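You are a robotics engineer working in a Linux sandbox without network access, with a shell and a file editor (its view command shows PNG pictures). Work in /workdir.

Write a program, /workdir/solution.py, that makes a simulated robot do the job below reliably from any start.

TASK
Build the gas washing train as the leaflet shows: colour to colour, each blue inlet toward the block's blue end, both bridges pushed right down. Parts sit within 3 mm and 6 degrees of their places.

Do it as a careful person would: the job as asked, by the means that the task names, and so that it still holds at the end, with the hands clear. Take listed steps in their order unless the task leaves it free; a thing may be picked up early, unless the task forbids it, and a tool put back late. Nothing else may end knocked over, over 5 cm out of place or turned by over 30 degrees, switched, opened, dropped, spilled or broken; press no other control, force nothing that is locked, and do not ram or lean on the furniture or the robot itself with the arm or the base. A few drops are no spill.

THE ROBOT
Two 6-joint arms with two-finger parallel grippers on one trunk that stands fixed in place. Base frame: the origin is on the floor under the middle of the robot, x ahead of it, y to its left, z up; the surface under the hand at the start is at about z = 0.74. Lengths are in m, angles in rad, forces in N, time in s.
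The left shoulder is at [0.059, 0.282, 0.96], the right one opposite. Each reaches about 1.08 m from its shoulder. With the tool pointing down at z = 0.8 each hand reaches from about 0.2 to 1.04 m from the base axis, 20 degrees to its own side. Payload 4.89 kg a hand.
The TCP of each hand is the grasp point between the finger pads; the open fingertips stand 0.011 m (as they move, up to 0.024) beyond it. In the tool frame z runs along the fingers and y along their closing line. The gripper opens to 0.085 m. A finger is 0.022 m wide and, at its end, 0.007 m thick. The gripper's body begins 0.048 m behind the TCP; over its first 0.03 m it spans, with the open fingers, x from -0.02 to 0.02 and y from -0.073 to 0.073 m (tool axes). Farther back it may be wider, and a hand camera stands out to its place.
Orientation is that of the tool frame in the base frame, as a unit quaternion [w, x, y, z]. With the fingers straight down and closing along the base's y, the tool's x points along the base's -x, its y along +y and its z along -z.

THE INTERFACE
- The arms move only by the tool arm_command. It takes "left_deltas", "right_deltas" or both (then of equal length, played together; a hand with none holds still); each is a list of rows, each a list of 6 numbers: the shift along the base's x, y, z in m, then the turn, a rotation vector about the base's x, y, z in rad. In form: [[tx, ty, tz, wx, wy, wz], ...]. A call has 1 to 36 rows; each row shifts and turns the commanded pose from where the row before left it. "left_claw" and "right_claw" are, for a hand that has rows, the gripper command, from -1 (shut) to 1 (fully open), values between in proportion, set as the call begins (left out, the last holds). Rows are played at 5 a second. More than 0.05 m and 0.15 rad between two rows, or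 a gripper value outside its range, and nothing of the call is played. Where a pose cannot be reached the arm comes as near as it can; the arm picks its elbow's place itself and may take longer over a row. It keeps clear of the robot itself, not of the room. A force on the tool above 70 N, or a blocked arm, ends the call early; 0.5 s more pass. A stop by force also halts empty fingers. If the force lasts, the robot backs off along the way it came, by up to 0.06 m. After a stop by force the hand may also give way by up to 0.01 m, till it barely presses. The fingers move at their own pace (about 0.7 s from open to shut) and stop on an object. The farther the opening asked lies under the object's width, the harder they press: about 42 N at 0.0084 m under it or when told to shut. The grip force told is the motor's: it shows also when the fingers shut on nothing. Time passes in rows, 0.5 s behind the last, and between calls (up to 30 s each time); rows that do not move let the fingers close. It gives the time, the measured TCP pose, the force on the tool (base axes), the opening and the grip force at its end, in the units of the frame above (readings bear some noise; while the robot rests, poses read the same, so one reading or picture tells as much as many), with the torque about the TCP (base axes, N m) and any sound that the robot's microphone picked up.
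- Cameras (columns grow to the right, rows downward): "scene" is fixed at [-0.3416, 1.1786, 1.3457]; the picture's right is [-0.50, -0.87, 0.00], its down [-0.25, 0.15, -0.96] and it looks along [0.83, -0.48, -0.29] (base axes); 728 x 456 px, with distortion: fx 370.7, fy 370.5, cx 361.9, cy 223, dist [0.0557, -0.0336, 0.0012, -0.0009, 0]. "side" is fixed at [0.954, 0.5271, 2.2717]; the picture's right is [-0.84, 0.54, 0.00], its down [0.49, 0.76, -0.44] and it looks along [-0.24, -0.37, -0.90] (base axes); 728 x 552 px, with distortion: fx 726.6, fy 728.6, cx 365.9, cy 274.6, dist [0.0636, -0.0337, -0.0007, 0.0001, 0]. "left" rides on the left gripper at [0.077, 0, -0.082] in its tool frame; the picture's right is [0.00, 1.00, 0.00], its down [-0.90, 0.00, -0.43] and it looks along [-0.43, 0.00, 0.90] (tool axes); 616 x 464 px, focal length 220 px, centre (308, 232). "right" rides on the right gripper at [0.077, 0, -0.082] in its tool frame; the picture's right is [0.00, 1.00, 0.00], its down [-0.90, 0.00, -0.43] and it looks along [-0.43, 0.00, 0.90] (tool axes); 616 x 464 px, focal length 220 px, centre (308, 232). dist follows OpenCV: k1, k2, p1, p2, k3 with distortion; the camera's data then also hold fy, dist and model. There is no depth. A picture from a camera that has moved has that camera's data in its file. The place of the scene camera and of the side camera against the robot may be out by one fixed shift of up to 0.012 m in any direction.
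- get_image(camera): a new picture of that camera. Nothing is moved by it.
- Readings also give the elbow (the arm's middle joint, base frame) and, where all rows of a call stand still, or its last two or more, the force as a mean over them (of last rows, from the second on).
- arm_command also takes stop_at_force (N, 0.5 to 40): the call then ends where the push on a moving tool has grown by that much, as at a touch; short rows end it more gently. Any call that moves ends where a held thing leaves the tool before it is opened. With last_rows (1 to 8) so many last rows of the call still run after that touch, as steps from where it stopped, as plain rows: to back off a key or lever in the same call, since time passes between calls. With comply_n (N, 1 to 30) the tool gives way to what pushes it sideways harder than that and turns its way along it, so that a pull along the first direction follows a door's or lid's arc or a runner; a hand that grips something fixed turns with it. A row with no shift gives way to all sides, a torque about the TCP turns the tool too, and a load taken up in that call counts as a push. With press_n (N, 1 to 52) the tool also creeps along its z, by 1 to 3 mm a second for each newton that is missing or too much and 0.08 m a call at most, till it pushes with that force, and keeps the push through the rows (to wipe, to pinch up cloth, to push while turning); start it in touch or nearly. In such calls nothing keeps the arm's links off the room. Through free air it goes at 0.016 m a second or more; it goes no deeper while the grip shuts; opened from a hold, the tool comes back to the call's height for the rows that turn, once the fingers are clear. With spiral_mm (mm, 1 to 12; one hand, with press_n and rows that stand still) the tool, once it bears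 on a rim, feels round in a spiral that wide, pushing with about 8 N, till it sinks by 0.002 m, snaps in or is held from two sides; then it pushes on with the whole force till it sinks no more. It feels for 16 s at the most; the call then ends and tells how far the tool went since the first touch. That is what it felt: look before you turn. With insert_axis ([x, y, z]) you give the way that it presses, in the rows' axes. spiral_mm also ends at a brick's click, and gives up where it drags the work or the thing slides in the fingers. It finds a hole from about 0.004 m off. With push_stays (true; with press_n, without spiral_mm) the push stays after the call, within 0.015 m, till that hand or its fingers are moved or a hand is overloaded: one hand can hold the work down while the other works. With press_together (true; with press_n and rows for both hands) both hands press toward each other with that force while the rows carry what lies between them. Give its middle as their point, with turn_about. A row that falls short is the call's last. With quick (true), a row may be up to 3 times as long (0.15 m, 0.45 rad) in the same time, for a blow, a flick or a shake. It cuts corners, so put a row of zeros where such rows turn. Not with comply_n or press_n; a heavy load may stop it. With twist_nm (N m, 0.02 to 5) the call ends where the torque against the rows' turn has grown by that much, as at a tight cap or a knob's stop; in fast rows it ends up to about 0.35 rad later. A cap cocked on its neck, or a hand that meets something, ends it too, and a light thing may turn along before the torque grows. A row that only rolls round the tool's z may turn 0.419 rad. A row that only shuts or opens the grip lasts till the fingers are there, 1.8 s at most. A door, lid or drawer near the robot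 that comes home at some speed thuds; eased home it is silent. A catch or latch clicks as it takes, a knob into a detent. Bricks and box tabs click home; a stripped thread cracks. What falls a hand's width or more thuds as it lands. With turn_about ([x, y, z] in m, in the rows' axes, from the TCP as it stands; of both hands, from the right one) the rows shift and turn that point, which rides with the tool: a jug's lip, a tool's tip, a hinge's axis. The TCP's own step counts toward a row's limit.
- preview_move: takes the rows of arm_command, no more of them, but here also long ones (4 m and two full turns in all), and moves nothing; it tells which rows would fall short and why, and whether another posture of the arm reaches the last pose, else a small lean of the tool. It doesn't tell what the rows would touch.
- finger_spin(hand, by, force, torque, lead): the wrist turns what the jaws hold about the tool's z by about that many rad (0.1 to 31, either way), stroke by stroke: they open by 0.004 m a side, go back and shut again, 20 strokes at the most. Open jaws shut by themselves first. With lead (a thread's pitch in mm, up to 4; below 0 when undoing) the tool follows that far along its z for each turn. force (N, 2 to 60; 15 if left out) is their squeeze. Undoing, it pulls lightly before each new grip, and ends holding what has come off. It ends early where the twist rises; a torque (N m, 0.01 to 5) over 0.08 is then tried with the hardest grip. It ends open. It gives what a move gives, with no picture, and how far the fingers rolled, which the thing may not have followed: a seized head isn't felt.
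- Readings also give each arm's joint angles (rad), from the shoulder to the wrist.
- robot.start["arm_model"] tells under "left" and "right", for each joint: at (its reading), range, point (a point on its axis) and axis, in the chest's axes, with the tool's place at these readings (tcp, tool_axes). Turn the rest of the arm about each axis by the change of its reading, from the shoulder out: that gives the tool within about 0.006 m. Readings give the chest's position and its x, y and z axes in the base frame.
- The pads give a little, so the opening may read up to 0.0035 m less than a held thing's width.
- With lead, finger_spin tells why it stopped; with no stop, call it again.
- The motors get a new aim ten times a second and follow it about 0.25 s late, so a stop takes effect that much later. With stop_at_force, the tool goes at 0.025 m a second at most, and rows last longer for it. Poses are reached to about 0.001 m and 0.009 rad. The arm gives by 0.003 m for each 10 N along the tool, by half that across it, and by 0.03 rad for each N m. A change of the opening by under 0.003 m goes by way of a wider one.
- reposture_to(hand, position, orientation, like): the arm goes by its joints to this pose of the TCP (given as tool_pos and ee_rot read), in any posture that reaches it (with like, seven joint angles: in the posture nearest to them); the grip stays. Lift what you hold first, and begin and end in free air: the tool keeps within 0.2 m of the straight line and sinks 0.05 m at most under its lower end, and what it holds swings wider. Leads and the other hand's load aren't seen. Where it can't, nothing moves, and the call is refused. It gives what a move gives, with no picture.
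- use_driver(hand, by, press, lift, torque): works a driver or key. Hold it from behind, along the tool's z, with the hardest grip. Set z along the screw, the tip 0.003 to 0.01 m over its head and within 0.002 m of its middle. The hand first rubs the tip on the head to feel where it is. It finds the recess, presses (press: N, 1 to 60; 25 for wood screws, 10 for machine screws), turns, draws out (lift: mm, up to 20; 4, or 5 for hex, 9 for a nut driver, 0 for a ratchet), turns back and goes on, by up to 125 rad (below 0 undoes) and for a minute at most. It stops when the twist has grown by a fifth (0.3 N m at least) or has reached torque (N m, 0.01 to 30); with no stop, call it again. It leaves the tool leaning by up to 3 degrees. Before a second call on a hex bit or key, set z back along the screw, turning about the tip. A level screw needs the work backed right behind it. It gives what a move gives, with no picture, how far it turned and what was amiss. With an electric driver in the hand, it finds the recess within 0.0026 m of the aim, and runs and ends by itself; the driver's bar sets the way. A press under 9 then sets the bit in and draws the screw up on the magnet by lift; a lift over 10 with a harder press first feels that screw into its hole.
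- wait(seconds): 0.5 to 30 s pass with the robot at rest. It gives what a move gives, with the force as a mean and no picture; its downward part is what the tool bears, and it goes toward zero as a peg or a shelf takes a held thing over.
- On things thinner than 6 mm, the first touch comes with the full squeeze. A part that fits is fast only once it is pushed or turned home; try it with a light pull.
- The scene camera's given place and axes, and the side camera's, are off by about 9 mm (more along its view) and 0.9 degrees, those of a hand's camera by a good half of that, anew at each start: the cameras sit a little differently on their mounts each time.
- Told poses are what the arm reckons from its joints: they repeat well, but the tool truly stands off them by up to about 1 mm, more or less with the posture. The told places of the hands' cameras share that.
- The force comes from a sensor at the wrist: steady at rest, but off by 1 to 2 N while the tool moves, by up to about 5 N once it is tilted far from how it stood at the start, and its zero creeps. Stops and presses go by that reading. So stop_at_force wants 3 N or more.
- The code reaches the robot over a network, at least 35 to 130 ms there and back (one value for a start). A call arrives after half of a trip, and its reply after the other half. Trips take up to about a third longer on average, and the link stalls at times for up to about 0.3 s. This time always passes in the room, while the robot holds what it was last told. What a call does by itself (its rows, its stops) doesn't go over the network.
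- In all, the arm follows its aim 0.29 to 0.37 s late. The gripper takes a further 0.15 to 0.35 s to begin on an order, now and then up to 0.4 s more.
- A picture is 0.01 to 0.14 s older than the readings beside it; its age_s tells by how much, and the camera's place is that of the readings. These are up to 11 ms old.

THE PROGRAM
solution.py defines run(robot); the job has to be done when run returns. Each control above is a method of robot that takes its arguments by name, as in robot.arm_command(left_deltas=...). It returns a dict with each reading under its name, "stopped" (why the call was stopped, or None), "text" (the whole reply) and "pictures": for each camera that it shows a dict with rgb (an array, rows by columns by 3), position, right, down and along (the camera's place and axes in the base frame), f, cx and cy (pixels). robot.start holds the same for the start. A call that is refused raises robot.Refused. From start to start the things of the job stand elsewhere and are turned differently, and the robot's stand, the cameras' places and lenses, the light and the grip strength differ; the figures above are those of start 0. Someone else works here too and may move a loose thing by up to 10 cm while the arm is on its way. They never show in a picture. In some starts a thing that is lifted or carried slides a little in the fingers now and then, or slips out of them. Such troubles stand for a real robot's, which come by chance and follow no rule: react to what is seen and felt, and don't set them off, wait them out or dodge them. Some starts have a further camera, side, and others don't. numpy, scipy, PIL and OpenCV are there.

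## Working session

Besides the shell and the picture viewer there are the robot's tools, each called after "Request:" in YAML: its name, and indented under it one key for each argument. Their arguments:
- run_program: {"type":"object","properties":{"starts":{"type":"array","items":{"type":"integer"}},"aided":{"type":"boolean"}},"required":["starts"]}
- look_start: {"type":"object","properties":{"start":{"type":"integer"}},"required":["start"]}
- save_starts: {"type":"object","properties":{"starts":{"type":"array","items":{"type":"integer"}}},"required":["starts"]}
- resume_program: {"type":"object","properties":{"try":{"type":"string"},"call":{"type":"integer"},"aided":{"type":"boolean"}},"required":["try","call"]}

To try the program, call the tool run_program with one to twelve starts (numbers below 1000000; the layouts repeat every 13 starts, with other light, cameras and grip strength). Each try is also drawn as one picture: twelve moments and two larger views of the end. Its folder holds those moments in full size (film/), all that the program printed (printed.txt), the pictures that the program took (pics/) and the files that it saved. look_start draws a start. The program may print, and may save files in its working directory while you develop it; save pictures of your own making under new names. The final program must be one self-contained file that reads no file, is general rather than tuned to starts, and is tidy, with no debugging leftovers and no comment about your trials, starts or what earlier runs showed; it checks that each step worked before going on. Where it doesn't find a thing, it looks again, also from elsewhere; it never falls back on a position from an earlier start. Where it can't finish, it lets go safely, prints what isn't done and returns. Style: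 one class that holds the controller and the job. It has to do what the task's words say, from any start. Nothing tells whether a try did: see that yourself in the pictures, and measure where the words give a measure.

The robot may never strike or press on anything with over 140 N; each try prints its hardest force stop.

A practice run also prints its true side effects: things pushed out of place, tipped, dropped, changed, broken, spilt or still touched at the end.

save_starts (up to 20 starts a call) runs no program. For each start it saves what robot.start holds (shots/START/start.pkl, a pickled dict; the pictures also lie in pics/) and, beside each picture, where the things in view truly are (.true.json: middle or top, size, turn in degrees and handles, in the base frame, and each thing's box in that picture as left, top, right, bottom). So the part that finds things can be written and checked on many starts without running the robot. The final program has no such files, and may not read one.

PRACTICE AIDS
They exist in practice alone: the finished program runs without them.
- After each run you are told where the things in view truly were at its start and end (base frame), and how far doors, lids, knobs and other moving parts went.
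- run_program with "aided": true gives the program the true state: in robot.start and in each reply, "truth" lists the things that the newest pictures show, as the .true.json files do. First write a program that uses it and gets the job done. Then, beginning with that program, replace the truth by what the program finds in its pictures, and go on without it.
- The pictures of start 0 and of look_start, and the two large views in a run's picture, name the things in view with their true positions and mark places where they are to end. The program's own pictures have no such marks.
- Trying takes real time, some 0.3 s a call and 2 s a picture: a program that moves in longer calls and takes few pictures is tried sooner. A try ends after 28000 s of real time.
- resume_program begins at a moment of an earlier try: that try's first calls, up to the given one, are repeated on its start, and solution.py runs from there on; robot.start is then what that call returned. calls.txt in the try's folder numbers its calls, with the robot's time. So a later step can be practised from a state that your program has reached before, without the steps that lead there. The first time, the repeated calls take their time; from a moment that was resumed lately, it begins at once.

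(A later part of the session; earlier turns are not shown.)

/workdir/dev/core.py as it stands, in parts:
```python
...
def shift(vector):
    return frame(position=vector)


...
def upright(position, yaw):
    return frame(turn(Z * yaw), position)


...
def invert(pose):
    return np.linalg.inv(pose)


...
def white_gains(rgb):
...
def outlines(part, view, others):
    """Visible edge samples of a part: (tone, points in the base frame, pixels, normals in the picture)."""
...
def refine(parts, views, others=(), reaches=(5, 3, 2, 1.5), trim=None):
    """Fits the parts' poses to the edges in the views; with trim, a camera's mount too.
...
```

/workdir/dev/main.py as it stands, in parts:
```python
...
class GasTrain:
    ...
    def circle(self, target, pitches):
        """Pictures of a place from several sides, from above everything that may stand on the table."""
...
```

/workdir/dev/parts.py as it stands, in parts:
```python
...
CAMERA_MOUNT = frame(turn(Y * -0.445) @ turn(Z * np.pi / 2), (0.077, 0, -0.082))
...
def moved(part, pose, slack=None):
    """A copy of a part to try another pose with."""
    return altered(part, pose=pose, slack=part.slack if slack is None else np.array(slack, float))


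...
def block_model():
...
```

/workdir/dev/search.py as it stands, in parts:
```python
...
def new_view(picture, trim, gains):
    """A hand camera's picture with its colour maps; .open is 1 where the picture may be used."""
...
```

Request:
run_program:
  starts: [1001,1002,1003,1004,1005,1006,1007,1008,1009,1010,1011,1013]

```text
start 1001: the program ran to its end; ended at 943 s after 380 calls; force stops 0; side effects: none; picture: runs/025_start1001/film.png
truly, at the start (base frame, m): bottle block middle [0.598, -0.12, 0.757], turned -46.0 degrees; red banded gas bottle middle [0.841, -0.289, 0.792], turned -5.0 degrees; red bottle head middle [0.666, 0.128, 0.769], turned 60.0 degrees; yellow banded gas bottle middle [0.452, -0.092, 0.792], turned -15.0 degrees; yellow bottle head middle [0.426, -0.04, 0.753], turned 71.0 degrees; green banded gas bottle middle [0.571, -0.224, 0.792], turned -12.0 degrees; green bottle head middle [0.608, 0.206, 0.754], turned -7.0 degrees; glass bridge middle [0.604, 0.088, 0.775], turned -139.0 degrees; glass bridge middle [0.659, 0.261, 0.747], turned -34.0 degrees; right hotplate plug middle [0.628, 0.529, 0.786], turned -45.0 degrees; head rack middle [0.597, 0.09, 0.79], turned -42.0 degrees; ethanol wash bottle middle [0.726, 0.74, 0.99], turned -87.0 degrees; red wash bottle cap middle [0.73, 0.772, 1.046], turned -87.0 degrees; coil spring middle [0.666, 0.766, 0.915], turned -133.0 degrees
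truly, at the end (base frame, m): bottle block middle [0.618, -0.1, 0.757], turned -31.0 degrees; red banded gas bottle middle [0.554, -0.062, 0.801], turned 69.0 degrees; red bottle head middle [0.554, -0.061, 0.857], turned -31.0 degrees; yellow banded gas bottle middle [0.619, -0.101, 0.801], turned -19.0 degrees; yellow bottle head middle [0.618, -0.1, 0.837], turned -32.0 degrees; green banded gas bottle middle [0.684, -0.14, 0.801], turned -31.0 degrees; green bottle head middle [0.684, -0.14, 0.837], turned -30.0 degrees; glass bridge middle [0.587, -0.081, 0.915], turned 149.0 degrees; glass bridge middle [0.651, -0.121, 0.915], turned -31.0 degrees
Looking again: the green bottle has slipped.
Looking again: the green bottle has slipped.
The gas washing train is built.

start 1002: the program ran to its end; ended at 676 s after 286 calls; force stops 0; side effects: none; picture: runs/025_start1002/film.png
truly, at the start (base frame, m): bottle block middle [0.565, -0.203, 0.757], turned -37.0 degrees; red banded gas bottle middle [0.838, -0.357, 0.792], turned -111.0 degrees; red bottle head middle [0.65, -0.021, 0.757], turned -24.0 degrees; yellow banded gas bottle middle [0.468, -0.01, 0.792], turned 98.0 degrees; yellow bottle head middle [0.563, 0.056, 0.823], turned -45.0 degrees; green banded gas bottle middle [0.543, -0.033, 0.792], turned 136.0 degrees; green bottle head middle [0.707, 0.121, 0.763], turned 151.0 degrees; glass bridge middle [0.63, 0.012, 0.781], turned 45.0 degrees; glass bridge middle [0.686, 0.069, 0.781], turned 45.0 degrees; head rack middle [0.627, 0.071, 0.79], turned -45.0 degrees; right hotplate plug middle [0.663, 0.494, 0.786], turned -45.0 degrees
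truly, at the end (base frame, m): bottle block middle [0.565, -0.203, 0.757], turned -37.0 degrees; red banded gas bottle middle [0.505, -0.158, 0.801], turned -43.0 degrees; red bottle head middle [0.505, -0.158, 0.857], turned -35.0 degrees; yellow banded gas bottle middle [0.567, -0.204, 0.801], turned 61.0 degrees; yellow bottle head middle [0.567, -0.204, 0.837], turned -38.0 degrees; green banded gas bottle middle [0.628, -0.25, 0.801], turned 133.0 degrees; green bottle head middle [0.627, -0.25, 0.837], turned -37.0 degrees; glass bridge middle [0.537, -0.18, 0.915], turned -36.0 degrees; glass bridge middle [0.598, -0.227, 0.915], turned -37.0 degrees
The gas washing train is built.

start 1003: the program ran to its end; ended at 622 s after 259 calls; force stops 0; side effects: none; picture: runs/025_start1003/film.png
truly, at the start (base frame, m): bottle block middle [0.652, -0.186, 0.757], turned -39.0 degrees; red banded gas bottle middle [0.627, -0.306, 0.792], turned 87.0 degrees; red bottle head middle [0.782, 0.15, 0.757], turned -131.0 degrees; yellow banded gas bottle middle [0.492, -0.027, 0.792], turned 62.0 degrees; yellow bottle head middle [0.557, 0.059, 0.823], turned -49.0 degrees; green banded gas bottle middle [0.462, -0.151, 0.792], turned -165.0 degrees; green bottle head middle [0.475, -0.103, 0.754], turned 96.0 degrees; glass bridge middle [0.621, 0.011, 0.781], turned 41.0 degrees; glass bridge middle [0.685, 0.09, 0.775], turned -154.0 degrees; right hotplate plug middle [0.663, 0.494, 0.786], turned -45.0 degrees; head rack middle [0.622, 0.07, 0.79], turned -49.0 degrees; ethanol wash bottle middle [0.761, 0.705, 0.99], turned -87.0 degrees; red wash bottle cap middle [0.765, 0.737, 1.046], turned -87.0 degrees; coil spring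 middle [0.701, 0.731, 0.915], turned -133.0 degrees
truly, at the end (base frame, m): bottle block middle [0.652, -0.186, 0.757], turned -39.0 degrees; red banded gas bottle middle [0.594, -0.139, 0.801], turned 109.0 degrees; red bottle head middle [0.594, -0.139, 0.857], turned -39.0 degrees; yellow banded gas bottle middle [0.653, -0.187, 0.801], turned 47.0 degrees; yellow bottle head middle [0.652, -0.186, 0.837], turned -40.0 degrees; green banded gas bottle middle [0.712, -0.234, 0.801], turned 177.0 degrees; green bottle head middle [0.712, -0.234, 0.837], turned -39.0 degrees; glass bridge middle [0.623, -0.163, 0.915], turned -39.0 degrees; glass bridge middle [0.683, -0.211, 0.915], turned 141.0 degrees
Looking again: the yellow bottle has slipped.
The gas washing train is built.

start 1004: the program ran to its end; ended at 632 s after 273 calls; force stops 0; side effects: none; picture: runs/025_start1004/film.png
truly, at the start (base frame, m): bottle block middle [0.582, -0.17, 0.757], turned 155.0 degrees; red banded gas bottle middle [0.796, -0.284, 0.792], turned -167.0 degrees; red bottle head middle [0.653, 0.126, 0.843], turned -45.0 degrees; yellow banded gas bottle middle [0.668, 0.218, 0.792], turned 31.0 degrees; yellow bottle head middle [0.466, 0.019, 0.755], turned -105.0 degrees; green banded gas bottle middle [0.441, -0.033, 0.792], turned -75.0 degrees; green bottle head middle [0.707, 0.205, 0.754], turned 3.0 degrees; glass bridge middle [0.629, 0.01, 0.775], turned 46.0 degrees; glass bridge middle [0.697, 0.059, 0.781], turned 45.0 degrees; right hotplate plug middle [0.663, 0.494, 0.786], turned -45.0 degrees; head rack middle [0.638, 0.062, 0.79], turned -45.0 degrees
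truly, at the end (base frame, m): bottle block middle [0.582, -0.17, 0.757], turned 155.0 degrees; red banded gas bottle middle [0.65, -0.202, 0.801], turned -149.0 degrees; red bottle head middle [0.65, -0.202, 0.857], turned 154.0 degrees; yellow banded gas bottle middle [0.581, -0.169, 0.801], turned 22.0 degrees; yellow bottle head middle [0.582, -0.169, 0.837], turned 155.0 degrees; green banded gas bottle middle [0.512, -0.136, 0.801], turned -85.0 degrees; green bottle head middle [0.513, -0.137, 0.837], turned 153.0 degrees; glass bridge middle [0.547, -0.153, 0.915], turned -25.0 degrees; glass bridge middle [0.616, -0.185, 0.915], turned -25.0 degrees
The gas washing train is built.

start 1005: the program ran to its end; ended at 617 s after 275 calls; force stops 0; side effects: none; picture: runs/025_start1005/film.png
truly, at the start (base frame, m): bottle block middle [0.641, -0.14, 0.757], turned -46.0 degrees; red banded gas bottle middle [0.622, -0.315, 0.792], turned -5.0 degrees; red bottle head middle [0.672, 0.216, 0.756], turned 18.0 degrees; yellow banded gas bottle middle [0.471, -0.129, 0.792], turned -36.0 degrees; yellow bottle head middle [0.574, 0.047, 0.823], turned -45.0 degrees; green banded gas bottle middle [0.483, 0.039, 0.792], turned -43.0 degrees; green bottle head middle [0.613, 0.087, 0.823], turned -45.0 degrees; glass bridge middle [0.641, 0.003, 0.781], turned 45.0 degrees; glass bridge middle [0.66, 0.177, 0.763], turned -45.0 degrees; right hotplate plug middle [0.663, 0.494, 0.786], turned -45.0 degrees; head rack middle [0.638, 0.062, 0.79], turned -45.0 degrees; ethanol wash bottle middle [0.762, 0.705, 0.99], turned -87.0 degrees; red wash bottle cap middle [0.765, 0.737, 1.046], turned -87.0 degrees
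truly, at the end (base frame, m): bottle block middle [0.641, -0.14, 0.757], turned -46.0 degrees; red banded gas bottle middle [0.59, -0.087, 0.801], turned 8.0 degrees; red bottle head middle [0.59, -0.087, 0.857], turned -47.0 degrees; yellow banded gas bottle middle [0.643, -0.142, 0.801], turned -66.0 degrees; yellow bottle head middle [0.643, -0.141, 0.837], turned -45.0 degrees; green banded gas bottle middle [0.695, -0.196, 0.801], turned -89.0 degrees; green bottle head middle [0.695, -0.196, 0.837], turned -47.0 degrees; glass bridge middle [0.617, -0.114, 0.915], turned 134.0 degrees; glass bridge middle [0.67, -0.169, 0.915], turned 133.0 degrees
The gas washing train is built.

start 1006: the program ran to its end; ended at 652 s after 273 calls; force stops 0; side effects: none; picture: runs/025_start1006/film.png
truly, at the start (base frame, m): bottle block middle [0.338, -0.527, 0.757], turned 93.0 degrees; red banded gas bottle middle [0.27, -0.727, 0.792], turned 178.0 degrees; red bottle head middle [0.518, -0.596, 0.756], turned -120.0 degrees; yellow banded gas bottle middle [0.415, -0.316, 0.792], turned 170.0 degrees; yellow bottle head middle [0.72, -0.35, 0.754], turned -55.0 degrees; green banded gas bottle middle [0.31, -0.36, 0.792], turned -90.0 degrees; green bottle head middle [0.467, -0.329, 0.754], turned 128.0 degrees; glass bridge middle [0.505, -0.451, 0.781], turned 0.0 degrees; glass bridge middle [0.592, -0.424, 0.775], turned 14.0 degrees; gas train leaflet middle [0.675, -0.702, 0.873], turned -128.0 degrees; head rack middle [0.545, -0.408, 0.79], turned -90.0 degrees; right hotplate plug middle [0.868, -0.12, 0.786], turned -90.0 degrees
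truly, at the end (base frame, m): bottle block middle [0.338, -0.527, 0.757], turned 93.0 degrees; red banded gas bottle middle [0.342, -0.601, 0.801], turned -141.0 degrees; red bottle head middle [0.342, -0.602, 0.857], turned 92.0 degrees; yellow banded gas bottle middle [0.338, -0.525, 0.801], turned 149.0 degrees; yellow bottle head middle [0.338, -0.526, 0.837], turned 93.0 degrees; green banded gas bottle middle [0.335, -0.449, 0.801], turned -101.0 degrees; green bottle head middle [0.335, -0.45, 0.837], turned 93.0 degrees; glass bridge middle [0.341, -0.563, 0.915], turned -86.0 degrees; glass bridge middle [0.336, -0.488, 0.915], turned 92.0 degrees; head rack middle [0.545, -0.408, 0.79], turned -90.0 degrees
The gas washing train is built.

start 1007: the program ran to its end; ended at 691 s after 312 calls; force stops 0; side effects: none; picture: runs/025_start1007/film.png
truly, at the start (base frame, m): bottle block middle [0.39, -0.567, 0.757], turned -93.0 degrees; red banded gas bottle middle [0.358, -0.783, 0.792], turned -103.0 degrees; red bottle head middle [0.782, -0.428, 0.756], turned -102.0 degrees; yellow banded gas bottle middle [0.302, -0.584, 0.792], turned 160.0 degrees; yellow bottle head middle [0.332, -0.458, 0.754], turned 177.0 degrees; green banded gas bottle middle [0.337, -0.33, 0.792], turned -158.0 degrees; green bottle head middle [0.67, -0.312, 0.754], turned -80.0 degrees; glass bridge middle [0.505, -0.451, 0.781], turned 0.0 degrees; glass bridge middle [0.543, -0.42, 0.775], turned -175.0 degrees; head rack middle [0.545, -0.408, 0.79], turned -90.0 degrees; gas train leaflet middle [0.717, -0.723, 0.873], turned -128.0 degrees; right hotplate plug middle [0.868, -0.12, 0.786], turned -90.0 degrees
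truly, at the end (base frame, m): bottle block middle [0.39, -0.567, 0.757], turned -93.0 degrees; red banded gas bottle middle [0.394, -0.494, 0.801], turned -49.0 degrees; red bottle head middle [0.394, -0.494, 0.857], turned -93.0 degrees; yellow banded gas bottle middle [0.391, -0.57, 0.801], turned -173.0 degrees; yellow bottle head middle [0.391, -0.57, 0.837], turned -93.0 degrees; green banded gas bottle middle [0.386, -0.646, 0.801], turned -160.0 degrees; green bottle head middle [0.387, -0.646, 0.837], turned -93.0 degrees; glass bridge middle [0.393, -0.532, 0.915], turned -93.0 degrees; glass bridge middle [0.389, -0.608, 0.915], turned 87.0 degrees; head rack middle [0.545, -0.408, 0.79], turned -90.0 degrees
The gas washing train is built.

start 1008: the program ran to its end; ended at 547 s after 236 calls; force stops 0; side effects: none; picture: runs/025_start1008/film.png
truly, at the start (base frame, m): bottle block middle [0.419, -0.572, 0.757], turned 85.0 degrees; red banded gas bottle middle [0.475, -0.766, 0.792], turned 55.0 degrees; red bottle head middle [0.651, -0.422, 0.843], turned -90.0 degrees; yellow banded gas bottle middle [0.418, -0.395, 0.792], turned 84.0 degrees; yellow bottle head middle [0.758, -0.503, 0.755], turned -167.0 degrees; green banded gas bottle middle [0.328, -0.39, 0.792], turned 101.0 degrees; green bottle head middle [0.595, -0.422, 0.823], turned -90.0 degrees; glass bridge middle [0.523, -0.481, 0.775], turned -29.0 degrees; glass bridge middle [0.66, -0.494, 0.775], turned 26.0 degrees; head rack middle [0.595, -0.457, 0.79], turned -90.0 degrees
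truly, at the end (base frame, m): bottle block middle [0.419, -0.572, 0.757], turned 85.0 degrees; red banded gas bottle middle [0.412, -0.646, 0.801], turned 65.0 degrees; red bottle head middle [0.412, -0.647, 0.857], turned 84.0 degrees; yellow banded gas bottle middle [0.42, -0.57, 0.801], turned 78.0 degrees; yellow bottle head middle [0.42, -0.57, 0.837], turned 83.0 degrees; green banded gas bottle middle [0.426, -0.493, 0.801], turned 76.0 degrees; green bottle head middle [0.427, -0.494, 0.837], turned 85.0 degrees; glass bridge middle [0.416, -0.608, 0.915], turned 85.0 degrees; glass bridge middle [0.424, -0.532, 0.915], turned 85.0 degrees; head rack middle [0.595, -0.457, 0.79], turned -90.0 degrees
The gas washing train is built.

start 1009: the program ran to its end; ended at 659 s after 265 calls; force stops 0; side effects: none; picture: runs/025_start1009/film.png
truly, at the start (base frame, m): bottle block middle [0.665, -0.213, 0.757], turned -54.0 degrees; red banded gas bottle middle [0.879, -0.356, 0.792], turned 30.0 degrees; red bottle head middle [0.49, -0.147, 0.756], turned 49.0 degrees; yellow banded gas bottle middle [0.564, -0.247, 0.792], turned 142.0 degrees; yellow bottle head middle [0.524, -0.053, 0.754], turned -44.0 degrees; green banded gas bottle middle [0.495, -0.211, 0.792], turned -5.0 degrees; green bottle head middle [0.838, 0.115, 0.754], turned 129.0 degrees; glass bridge middle [0.695, -0.065, 0.781], turned 40.0 degrees; glass bridge middle [0.732, 0.005, 0.775], turned 74.0 degrees; head rack middle [0.698, -0.006, 0.79], turned -50.0 degrees; right hotplate plug middle [0.734, 0.423, 0.786], turned -45.0 degrees
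truly, at the end (base frame, m): bottle block middle [0.665, -0.213, 0.757], turned -54.0 degrees; red banded gas bottle middle [0.622, -0.153, 0.801], turned 6.0 degrees; red bottle head middle [0.622, -0.153, 0.857], turned -53.0 degrees; yellow banded gas bottle middle [0.667, -0.214, 0.801], turned 134.0 degrees; yellow bottle head middle [0.667, -0.214, 0.837], turned -55.0 degrees; green banded gas bottle middle [0.713, -0.276, 0.801], turned -43.0 degrees; green bottle head middle [0.713, -0.275, 0.837], turned -55.0 degrees; glass bridge middle [0.644, -0.184, 0.915], turned 127.0 degrees; glass bridge middle [0.69, -0.245, 0.915], turned 129.0 degrees
Looking again: the green head has left the fingers.
The gas washing train is built.

start 1010: the program ran to its end; ended at 789 s after 329 calls; force stops 0; side effects: none; picture: runs/025_start1010/film.png
truly, at the start (base frame, m): bottle block middle [0.646, -0.121, 0.757], turned -90.0 degrees; red banded gas bottle middle [0.669, -0.422, 0.792], turned 145.0 degrees; red bottle head middle [0.87, 0.089, 0.757], turned 90.0 degrees; yellow banded gas bottle middle [0.555, 0.016, 0.792], turned -138.0 degrees; yellow bottle head middle [0.736, 0.04, 0.823], turned -88.0 degrees; green banded gas bottle middle [0.533, -0.22, 0.792], turned -177.0 degrees; green bottle head middle [0.792, 0.042, 0.823], turned -88.0 degrees; glass bridge middle [0.756, -0.038, 0.781], turned 2.0 degrees; glass bridge middle [0.889, -0.015, 0.77], turned -132.0 degrees; gas train leaflet middle [0.951, -0.315, 0.873], turned -121.0 degrees; head rack middle [0.794, 0.007, 0.79], turned -88.0 degrees
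truly, at the end (base frame, m): bottle block middle [0.646, -0.121, 0.757], turned -90.0 degrees; red banded gas bottle middle [0.647, -0.047, 0.801], turned -87.0 degrees; red bottle head middle [0.646, -0.047, 0.857], turned -90.0 degrees; yellow banded gas bottle middle [0.647, -0.123, 0.801], turned -138.0 degrees; yellow bottle head middle [0.646, -0.123, 0.837], turned -90.0 degrees; green banded gas bottle middle [0.646, -0.201, 0.801], turned -169.0 degrees; green bottle head middle [0.646, -0.2, 0.837], turned -91.0 degrees; glass bridge middle [0.647, -0.085, 0.915], turned -89.0 degrees; glass bridge middle [0.647, -0.162, 0.915], turned -90.0 degrees
Looking again: the red bottle has slipped.
The gas washing train is built.

start 1011: the program ran to its end; ended at 658 s after 280 calls; force stops 0; side effects: none; picture: runs/025_start1011/film.png
truly, at the start (base frame, m): bottle block middle [0.406, -0.533, 0.757], turned -89.0 degrees; red banded gas bottle middle [0.319, -0.374, 0.792], turned 69.0 degrees; red bottle head middle [0.761, -0.281, 0.756], turned -86.0 degrees; yellow banded gas bottle middle [0.406, -0.287, 0.792], turned 148.0 degrees; yellow bottle head middle [0.339, -0.28, 0.756], turned -134.0 degrees; green banded gas bottle middle [0.317, -0.603, 0.792], turned 123.0 degrees; green bottle head middle [0.545, -0.323, 0.823], turned -90.0 degrees; glass bridge middle [0.505, -0.401, 0.781], turned 0.0 degrees; glass bridge middle [0.585, -0.401, 0.781], turned 0.0 degrees; gas train leaflet middle [0.699, -0.667, 0.873], turned -130.0 degrees; head rack middle [0.545, -0.358, 0.79], turned -90.0 degrees
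truly, at the end (base frame, m): bottle block middle [0.406, -0.533, 0.757], turned -89.0 degrees; red banded gas bottle middle [0.406, -0.459, 0.801], turned 70.0 degrees; red bottle head middle [0.405, -0.458, 0.857], turned -89.0 degrees; yellow banded gas bottle middle [0.406, -0.535, 0.801], turned 134.0 degrees; yellow bottle head middle [0.406, -0.535, 0.837], turned -89.0 degrees; green banded gas bottle middle [0.407, -0.611, 0.801], turned 138.0 degrees; green bottle head middle [0.407, -0.611, 0.837], turned -91.0 degrees; glass bridge middle [0.407, -0.573, 0.915], turned 91.0 degrees; glass bridge middle [0.406, -0.497, 0.915], turned -89.0 degrees; head rack middle [0.545, -0.358, 0.79], turned -90.0 degrees
Looking again: the yellow head has slipped.
The gas washing train is built.

start 1013: the program ran to its end; ended at 569 s after 247 calls; force stops 0; side effects: none; picture: runs/025_start1013/film.png
truly, at the start (base frame, m): bottle block middle [0.394, -0.5, 0.757], turned -85.0 degrees; red banded gas bottle middle [0.299, -0.661, 0.792], turned -98.0 degrees; red bottle head middle [0.293, -0.352, 0.757], turned 162.0 degrees; yellow banded gas bottle middle [0.29, -0.59, 0.792], turned -158.0 degrees; yellow bottle head middle [0.651, -0.368, 0.806], turned 141.0 degrees; green banded gas bottle middle [0.307, -0.301, 0.792], turned -65.0 degrees; green bottle head middle [0.307, -0.387, 0.754], turned -41.0 degrees; glass bridge middle [0.505, -0.401, 0.781], turned 0.0 degrees; glass bridge middle [0.585, -0.401, 0.781], turned 0.0 degrees; gas train leaflet middle [0.681, -0.665, 0.873], turned -121.0 degrees
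truly, at the end (base frame, m): bottle block middle [0.394, -0.5, 0.757], turned -85.0 degrees; red banded gas bottle middle [0.389, -0.427, 0.801], turned -18.0 degrees; red bottle head middle [0.389, -0.426, 0.857], turned -85.0 degrees; yellow banded gas bottle middle [0.394, -0.502, 0.801], turned -153.0 degrees; yellow bottle head middle [0.394, -0.501, 0.837], turned -85.0 degrees; green banded gas bottle middle [0.4, -0.578, 0.801], turned -136.0 degrees; green bottle head middle [0.399, -0.577, 0.837], turned -86.0 degrees; glass bridge middle [0.396, -0.54, 0.915], turned 94.0 degrees; glass bridge middle [0.392, -0.464, 0.915], turned -87.0 degrees; head rack middle [0.545, -0.358, 0.79], turned -90.0 degrees
The gas washing train is built.
```

```bash
cd /workdir; ls runs/025_start1001 runs/025_start1001/film; ls runs/025_start1001/pics | wc -l; cat dev/fin.py; cat runs/025_start1001/printed.txt | cut -c1-300
```

```text
runs/025_start1001:
calls.txt
film
film.png
pics
printed.txt
solution.py

runs/025_start1001/film:
00_0s.png
01_27s.png
02_55s.png
03_124s.png
04_164s.png
05_208s.png
06_283s.png
07_358s.png
08_444s.png
09_618s.png
10_770s.png
11_943s.png
278
# fin.py RUN...: true final errors of the parts against the block (from the last truth in the log)
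import sys,pickle,numpy as np
def report(T,tag):
    b=[t for t in T if 'block' in t['name']]
    if not b: print(tag,'no block'); return
    b=b[0]; a=np.radians(b['yaw']); R=np.array([[np.cos(a),np.sin(a)],[-np.sin(a),np.cos(a)]])
    out=[]
    for t in T:
        n=t['name']
        if not n.endswith(('gas bottle','head','bridge')): continue
        d=R@(np.array(t['centre'][:2])-b['centre'][:2])*1000
        out.append('%s%s(%.1f %.1f z%.0f y%d t%d)'%(n[0] if 'bridge' not in n else '',{'e':'B','d':'H'}[n[-1]] if 'bridge' not in n else 'BR',d[0],d[1],t['centre'][2]*1000,(t['yaw']-b['yaw']+180)%360-180,t.get('tilt',0)))
    print(tag,' '.join(sorted(out)))
for run in sys.argv[1:]:
    D=pickle.load(open(f'/workdir/runs/{run}/log.pkl','rb'))
    seen={}
    for e in D['log'][-8:]:
        T=e['reading'].get('truth',[])
        for n in {t['name'] for t in T}:
            C=[t for t in T if t['name']==n]
            if len(C)>=len(seen.get(n,[])): seen[n]=C
    report([t for C in seen.values() for t in C],run)
Looking again: the green bottle has slipped.
Looking again: the green bottle has slipped.
The gas washing train is built.
```

View /workdir/runs/025_start1001/film.png

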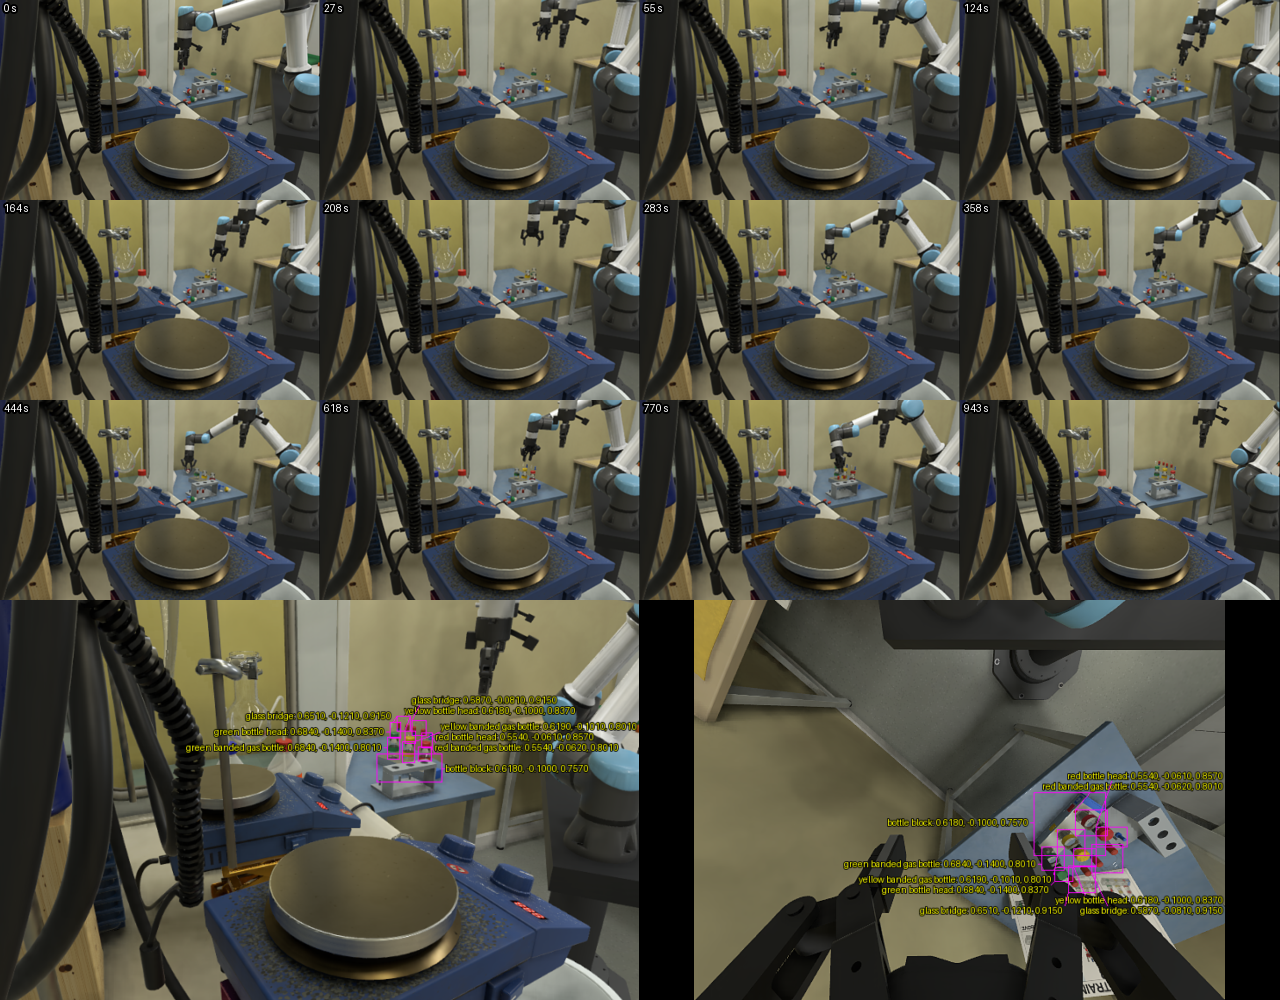

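```bash
cd /workdir; ls runs/025_start1001/pics | head -8; python3 - <<'E'
import json,glob,cv2,numpy as np,sys
sys.path.insert(0,'dev')
fs=sorted(glob.glob('runs/025_start1001/pics/*.png'))
print(len(fs)); print(open(fs[30][:-4]+'.json').read()[:500])
ims=[]
for f in fs[26:56]:
    im=cv2.resize(cv2.imread(f),(308,232)); cv2.putText(im,f.split('/')[-1][:3],(3,16),0,.6,(0,255,255),2); ims.append(im)
cv2.imwrite('v/a.png',np.vstack([np.hstack(ims[i:i+6]) for i in range(0,30,6)]))
E
```

```text
000_left.json
000_left.png
000_right.json
000_right.png
000_scene.json
000_scene.png
000_side.json
000_side.png
139
{"position": [0.5157, -0.1701, 0.9694], "right": [0.6991, 0.715, 0.001], "down": [0.6445, -0.6307, 0.4322], "along": [0.3097, -0.3014, -0.9018], "f": 219.7, "cx": 308.0, "cy": 232.0, "age_s": 0.023}
```

View /workdir/v/a.png

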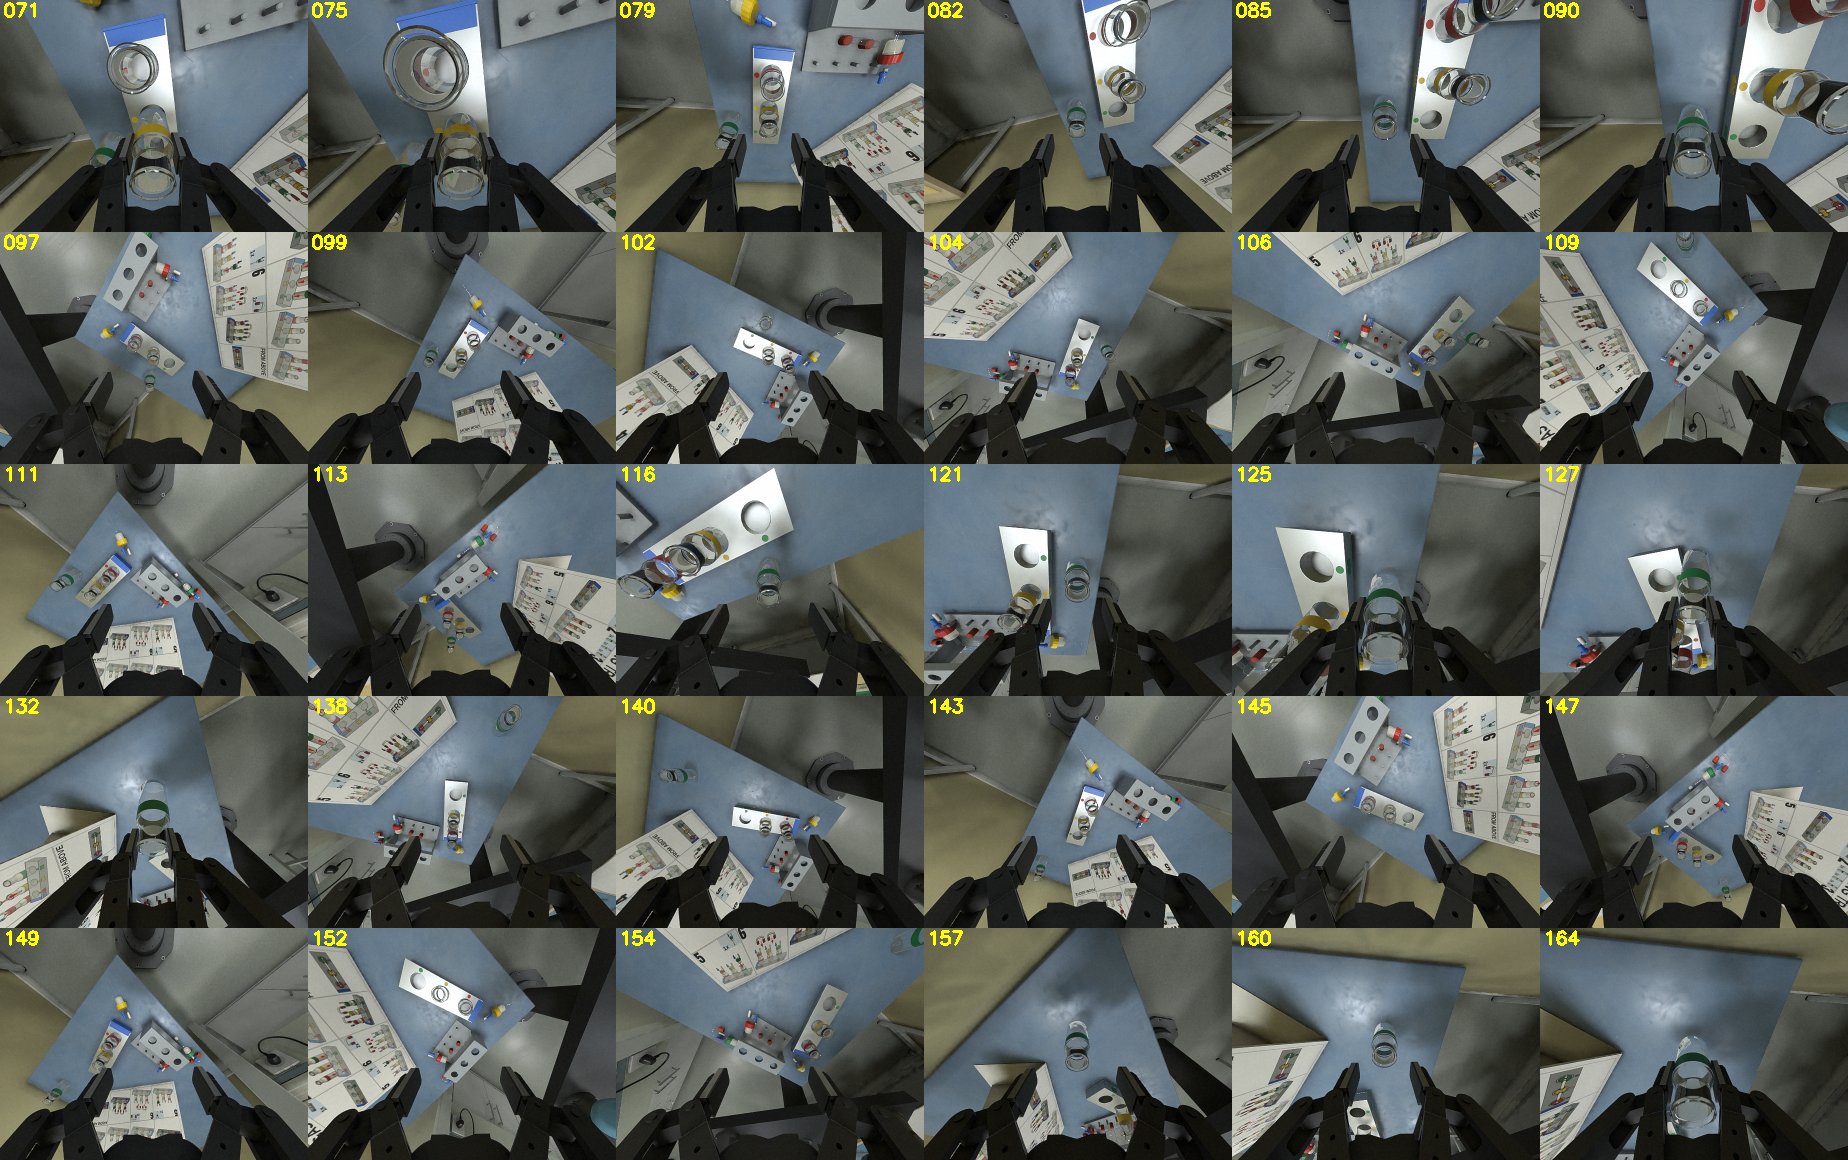

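```bash
cd /workdir; sed -n 120,135p runs/025_start1001/calls.txt; cat > dev/t51.py <<'E'
import sys,json,glob; sys.path.insert(0,'/workdir/dev')
from devrun import *
def load(run,n):
    f=glob.glob(f'/workdir/runs/{run}/pics/{n:03d}_*.png')[0]; p=json.load(open(f[:-4]+'.json')); p['rgb']=cv2.imread(f)[...,::-1].copy()
    return new_view(p,np.eye(4),white_gains(p['rgb']))
if __name__=='__main__':
    run='025_start1001'; ims=[]
    for n in (113,116,121,125,127,138,140):
        v=load(run,n); out=[]; im=np.clip(v.image[...,::-1],0,255).astype('u1').copy()
        for (x,y,a),c in (((.598,-.12,-46),(0,255,0)),((.618,-.1,-31),(0,0,255))):
            b=moved(block_model(),upright((x,y,.74),np.radians(a))@shift(X*.002))
            for t,pts,px,nn in outlines(b,v,[]):
                for q in px: cv2.circle(im,tuple(q.round().astype(int).tolist()),1,c,-1)
            refine([b],[v],[],(7,4,2,1.5)); out.append(round(b.support,2))
        print(n,out,(v.told@invert(CAMERA_MOUNT))[:3,3]*1000); ims.append(im)
    cv2.imwrite('/workdir/v/a.png',np.hstack(ims[3:5]))
E
python3 dev/t51.py
```

```text
120 308.3 s get_image
121 312.1 s arm_command
122 312.2 s get_image
123 316.1 s arm_command
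124 316.2 s get_image
125 320.1 s arm_command
126 320.2 s get_image
127 340.1 s arm_command
128 340.3 s get_image
129 342.2 s arm_command
130 344.8 s arm_command
131 344.9 s get_image
132 348.9 s arm_command
133 350.9 s arm_command
134 352.7 s arm_command
135 352.8 s get_image
113 [np.float64(0.83), np.float64(0.32)] [ 568.   176.9 1059.6]
116 [np.float64(0.74), np.float64(0.21)] [ 588.7 -216.8  888.9]
121 [np.float64(0.57), np.float64(0.21)] [ 571.2 -221.3  888.9]
125 [np.float64(0.34), np.float64(0.17)] [ 571.6 -223.1  831.9]
127 [np.float64(0.37), np.float64(0.5)] [ 652.  -176.   856.4]
138 [np.float64(0.28), np.float64(0.92)] [ 704.3 -168.6 1060.6]
140 [np.float64(0.3), np.float64(0.86)] [ 573.5 -195.2 1059.8]
```

View /workdir/v/a.png

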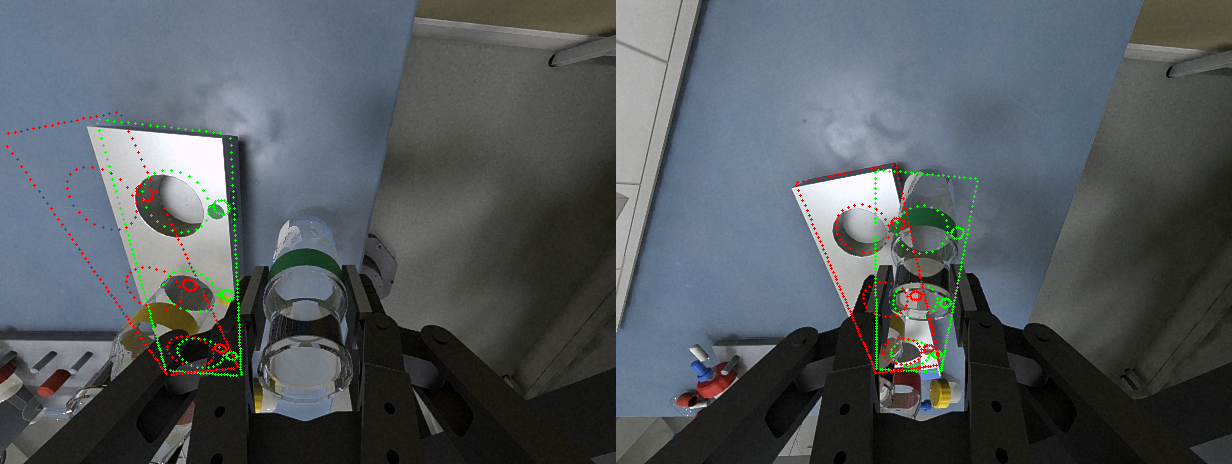

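```bash
cd /workdir; sed -n 96,113p runs/025_start1001/calls.txt | tr '\n' ';'; echo; ls runs/025_start1001/pics | tail -1; python3 - <<'E'
import json,glob,cv2,numpy as np
ims=[]
for s in (1001,1003,1010,1011,1009):
    fs=sorted(glob.glob(f'runs/025_start{s}/pics/*.png'))[4:]
    z=np.array([json.load(open(f[:-4]+'.json'))['position'][2] for f in fs])
    hi=z>1.1
    starts=[i for i in range(14,len(fs)-3) if hi[i:i+4].all() and not hi[i-1]]
    print(s,[fs[i][-13:] for i in starts])
    for i in starts[:1]:
        for f in fs[i-5:i+1]:
            im=cv2.resize(cv2.imread(f),(308,232)); cv2.putText(im,f'{s} '+f.split('/')[-1][:3],(3,16),0,.6,(0,255,255),2); ims.append(im)
cv2.imwrite('v/a.png',np.vstack([np.hstack(ims[i:i+6]) for i in range(0,len(ims),6)]))
E
```

```text
96 250.0 s arm_command;97 250.1 s get_image;98 254.4 s arm_command;99 256.4 s arm_command;100 258.1 s arm_command;101 258.3 s get_image;102 262.7 s arm_command;103 262.8 s get_image;104 263.9 s arm_command;105 270.7 s arm_command;106 276.6 s arm_command;107 276.7 s get_image;108 283.1 s arm_command;109 284.4 s arm_command;110 288.6 s arm_command;111 291.8 s arm_command;112 292.0 s get_image;113 295.8 s arm_command;
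426_right.png
1001 ['097_right.png', '138_right.png']
1003 ['075_right.png']
1010 ['061_right.png', '/161_left.png']
1011 ['172_right.png']
1009 ['181_right.png']
```

View /workdir/v/a.png

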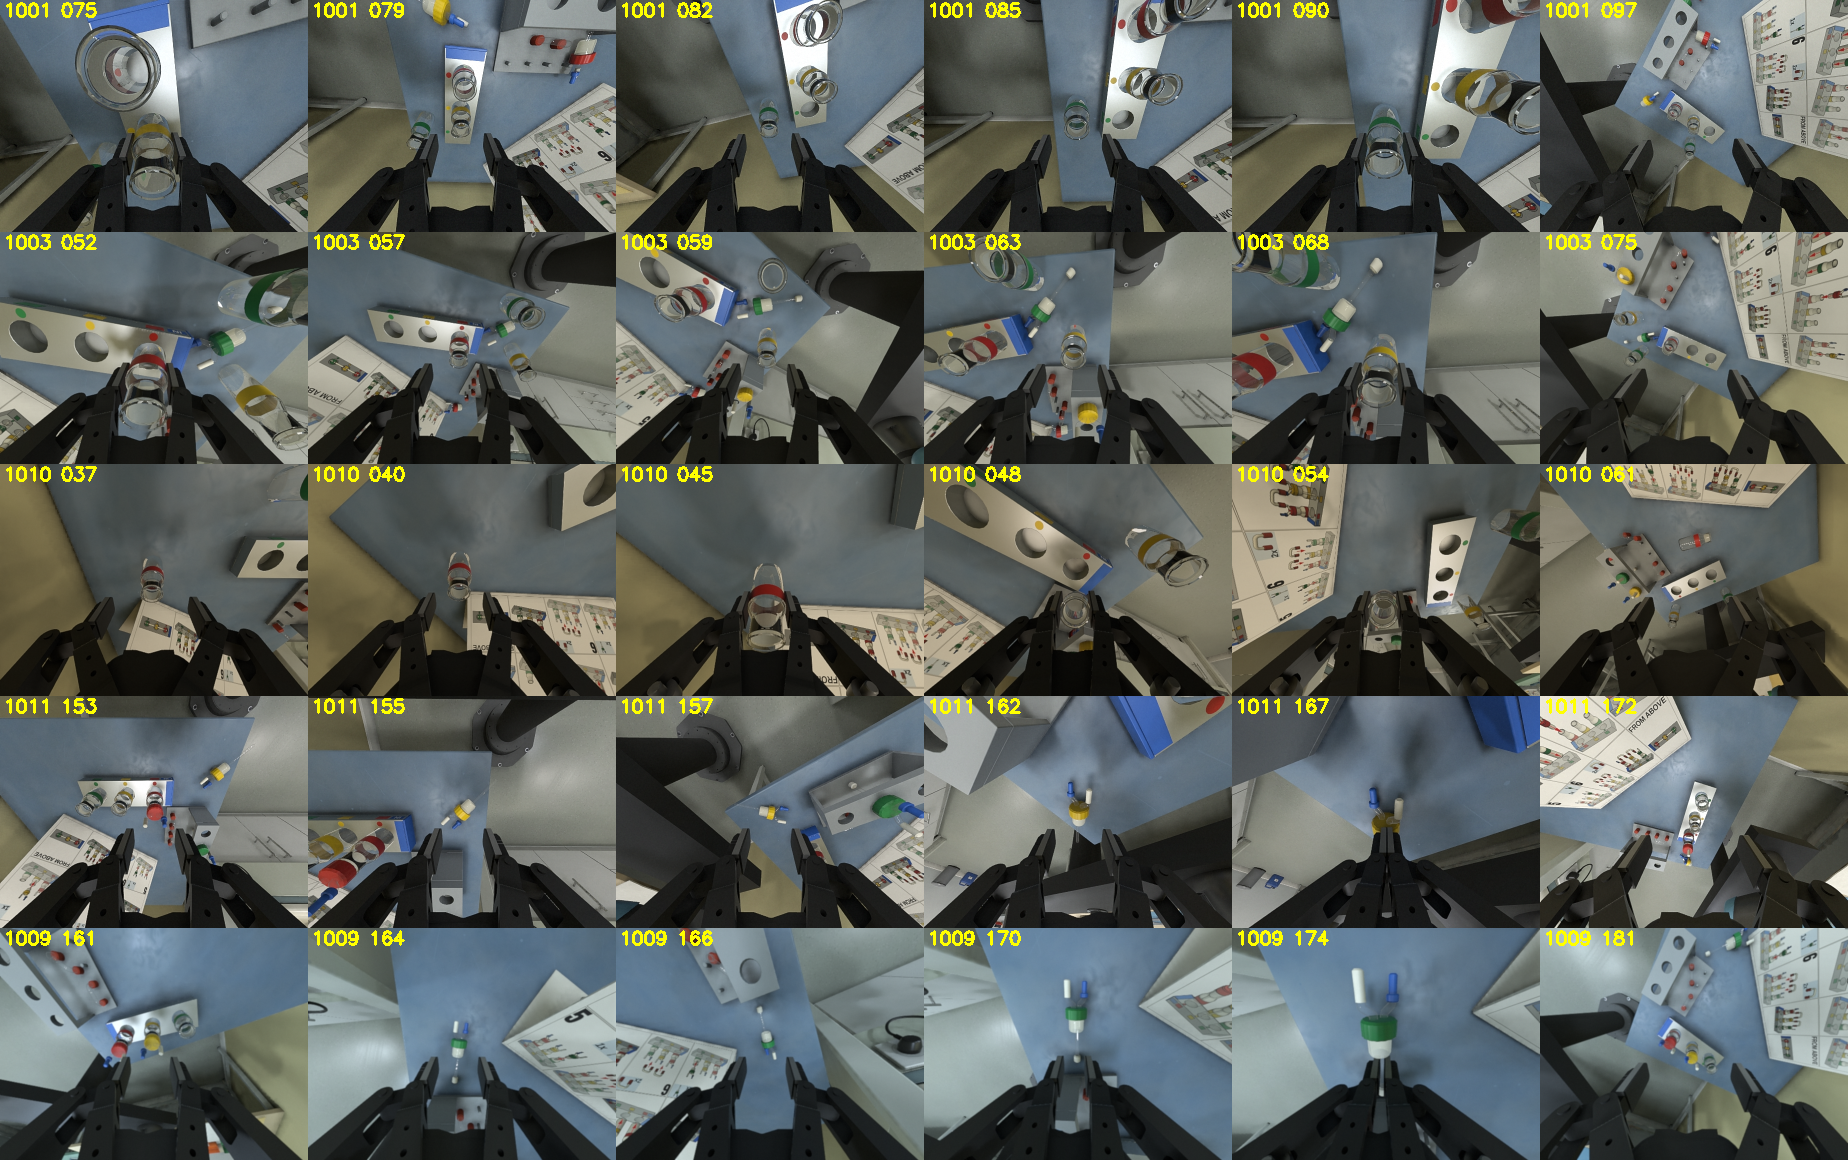

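```bash
cd /workdir; cat dev/x_fault.py; echo ------; cat dev/x_drop.py; echo; grep -h "SETBACK" runs/0{18,19,2[0-4]}_*/notes.txt | sed 's/.*SETBACK//' | sed -E 's/(red|yellow|green) //' | sort | uniq -c | sort -rn
```

```text
PATIENCE=9
class Faulty(Dev):
    """own test faults: drops at a share of the carry, and stale poses"""
    def __init__(s,robot):
        super().__init__(robot)
        import os,re
        start=int(re.search(r'start(\d+)',os.getcwd())[1]); r=np.random.default_rng(start)
        s.drops={int(r.integers(0,3)):r.uniform(.2,1),int(r.integers(3,6)):r.uniform(.2,1),int(r.integers(6,8)):r.uniform(.2,1)}
        k=int(r.integers(0,8)); s.stale={}; s.seen=[]; s.delivering=False
        s.note('FAULTS',s.drops,s.stale)
    def note(s,*w):
        super().note(*w)
        if w[0]=='SETBACK':
            s.seen.append(str(w[1]))
            if s.seen[-1]!='test drop' and s.seen[-2:]==s.seen[-1:]*2 and ('seen' in s.seen[-1] or 'cannot' in s.seen[-1]): raise KeyError('test ends')
    def number(s,p): return [q is p for q in s.loose].index(True)
    def deliver(s):
        s.delivering=True
        try: super().deliver()
        finally: s.delivering=False
    def travel(s,goal,width=None):
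        if s.held and s.delivering and s.number(s.held.part) in s.drops:
            share=s.drops.pop(s.number(s.held.part)); poses=s.route(s.tool(),goal,s.width(),s.held,preferred=s.careful_ways(s.tool(),goal,s.held))
            if poses is not None:
                n=max(int(len(poses)*share),2); s.follow(poses[:n]); s.note('DROP',s.held.part.name,share,(s.tool()@s.held.grip)[:3,3]*1000)
                s.set_fingers(s.held.width+.012); s.set_fingers(0)
                raise RuntimeError('test drop')
        super().travel(goal,width)
    def fetch(s,part):
        if s.number(part) in s.stale:
            part.pose=shift(s.stale.pop(s.number(part)))@part.pose; s.note('STALE',part)
        super().fetch(part)
def run(robot):
    j=Faulty(robot)
    try: j.work()
    except Exception as e: j.note(traceback.format_exc()); print('EXC',repr(e))
    j.save()
------

TABLES={0.6569:[(0,20,0),(1,40,0),(2,60,0),(3,20,0),(4,60,0),(5,130,0),(6,60,0),(7,170,0)],
        0.4917:[(0,80,0),(1,110,0),(2,150,0),(3,150,0),(4,100,0),(5,40,0),(6,30,0),(7,110,0)],
        0.5312:[(0,15,30),(1,45,30),(2,70,30),(3,90,0),(4,130,0),(5,170,0),(6,140,0),(7,85,0)],
        0.5305:[(0,30,12),(1,55,12),(2,95,12),(3,55,0),(4,20,0),(5,80,0),(6,200,0),(7,45,0)]}
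def drops(j):
    table=TABLES[round(j.robot.start['right_tool_pos'][0],4)]
    j.survey()
    for i,h,tilt in table:
        part=j.loose[i]
        try:
            j.inspect(part)
            picks=j.picks(part,j.hand,part.handles[:1],j.exits(part)) or j.picks(part,j.hand,part.handles,j.exits(part))
            plan=picks[0]; plan.due=plan.onward=False; plan.tries=0
            j.grasp(plan); j.lift()
            poses,costs=j.resting_places(part)
            spots=np.array([apply(p,part.anchor) for p in poses])
            mid=np.mean(j.table_points,0)
            done=False
            for k in np.argsort(costs+6*np.linalg.norm(spots-mid,axis=1))[:200:5]:
                R=turn(j.tool()[:3,1]*np.radians(tilt))@part.pose[:3,:3]
                goal=frame(R,np.r_[spots[k,:2]-(R@part.anchor)[:2],j.table+h*MM-(part.skin[:,:3]@R[2]).min()])
                tool=goal@invert(plan.grip)
                if j.free(tool[None])[0] and j.route(j.tool(),tool,j.width(),j.held) is not None:
                    j.travel(tool); done=True; break
            if not done: print('no spot',part.name); raise RuntimeError('no spot')
            j.set_fingers(plan.width+0.02); a=[l for l in j.reading['text'].split('\n') if 'heard' in l]
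            j.held=None
            j.reading=j.robot.wait(seconds=3); a+=[l for l in j.reading['text'].split('\n') if 'heard' in l]
            j.slide(Z*0.06,0.005,10)
            part.pose=goal; part.pose[2,3]-=h*MM
            views=j.circle(np.r_[spots[k,:2],j.table],(0.1,0,0.1,0))
            j.find_loose([part],views,spots[k],0.35)
            print('DROP',part.name,h,tilt,a,'spot',np.round(spots[k,:2]*1000),fmt(part),[(t['centre'],t.get('tilt'),{k:v for k,v in t.items() if 'brok' in k or 'state' in k}) for t in j.reading.get('truth',[]) if (part.colour or 'bridge') in t['name'] and part.kind in t['name']],flush=True)
        except RuntimeError as e:
            print('FAILED',part.name,e)
            if j.held: j.let_go()
            j.survey()
def run(robot): develop(robot,drops)

     38  test drop
     26  the bottle is not to be seen
     14  the bridge cannot be gripped
      9  there is no room to put the head down
      9  no free way for the arm
      6  the bottle has moved
      3  the bottle has left the fingers
      2 ", setback)
      2  the head is not to be seen
      2  the bottle has slipped
      2  the block has moved
      1  the head is not where it was
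      1  the head has slipped
      1  the head has moved
      1  the head cannot be gripped
      1  the fingers missed the head
      1  the fingers met something at the bridge
      1  the bridge has slipped
      1  the bridge has moved
      1  the bottle did not come free
      1  the block is not where it was seen
```

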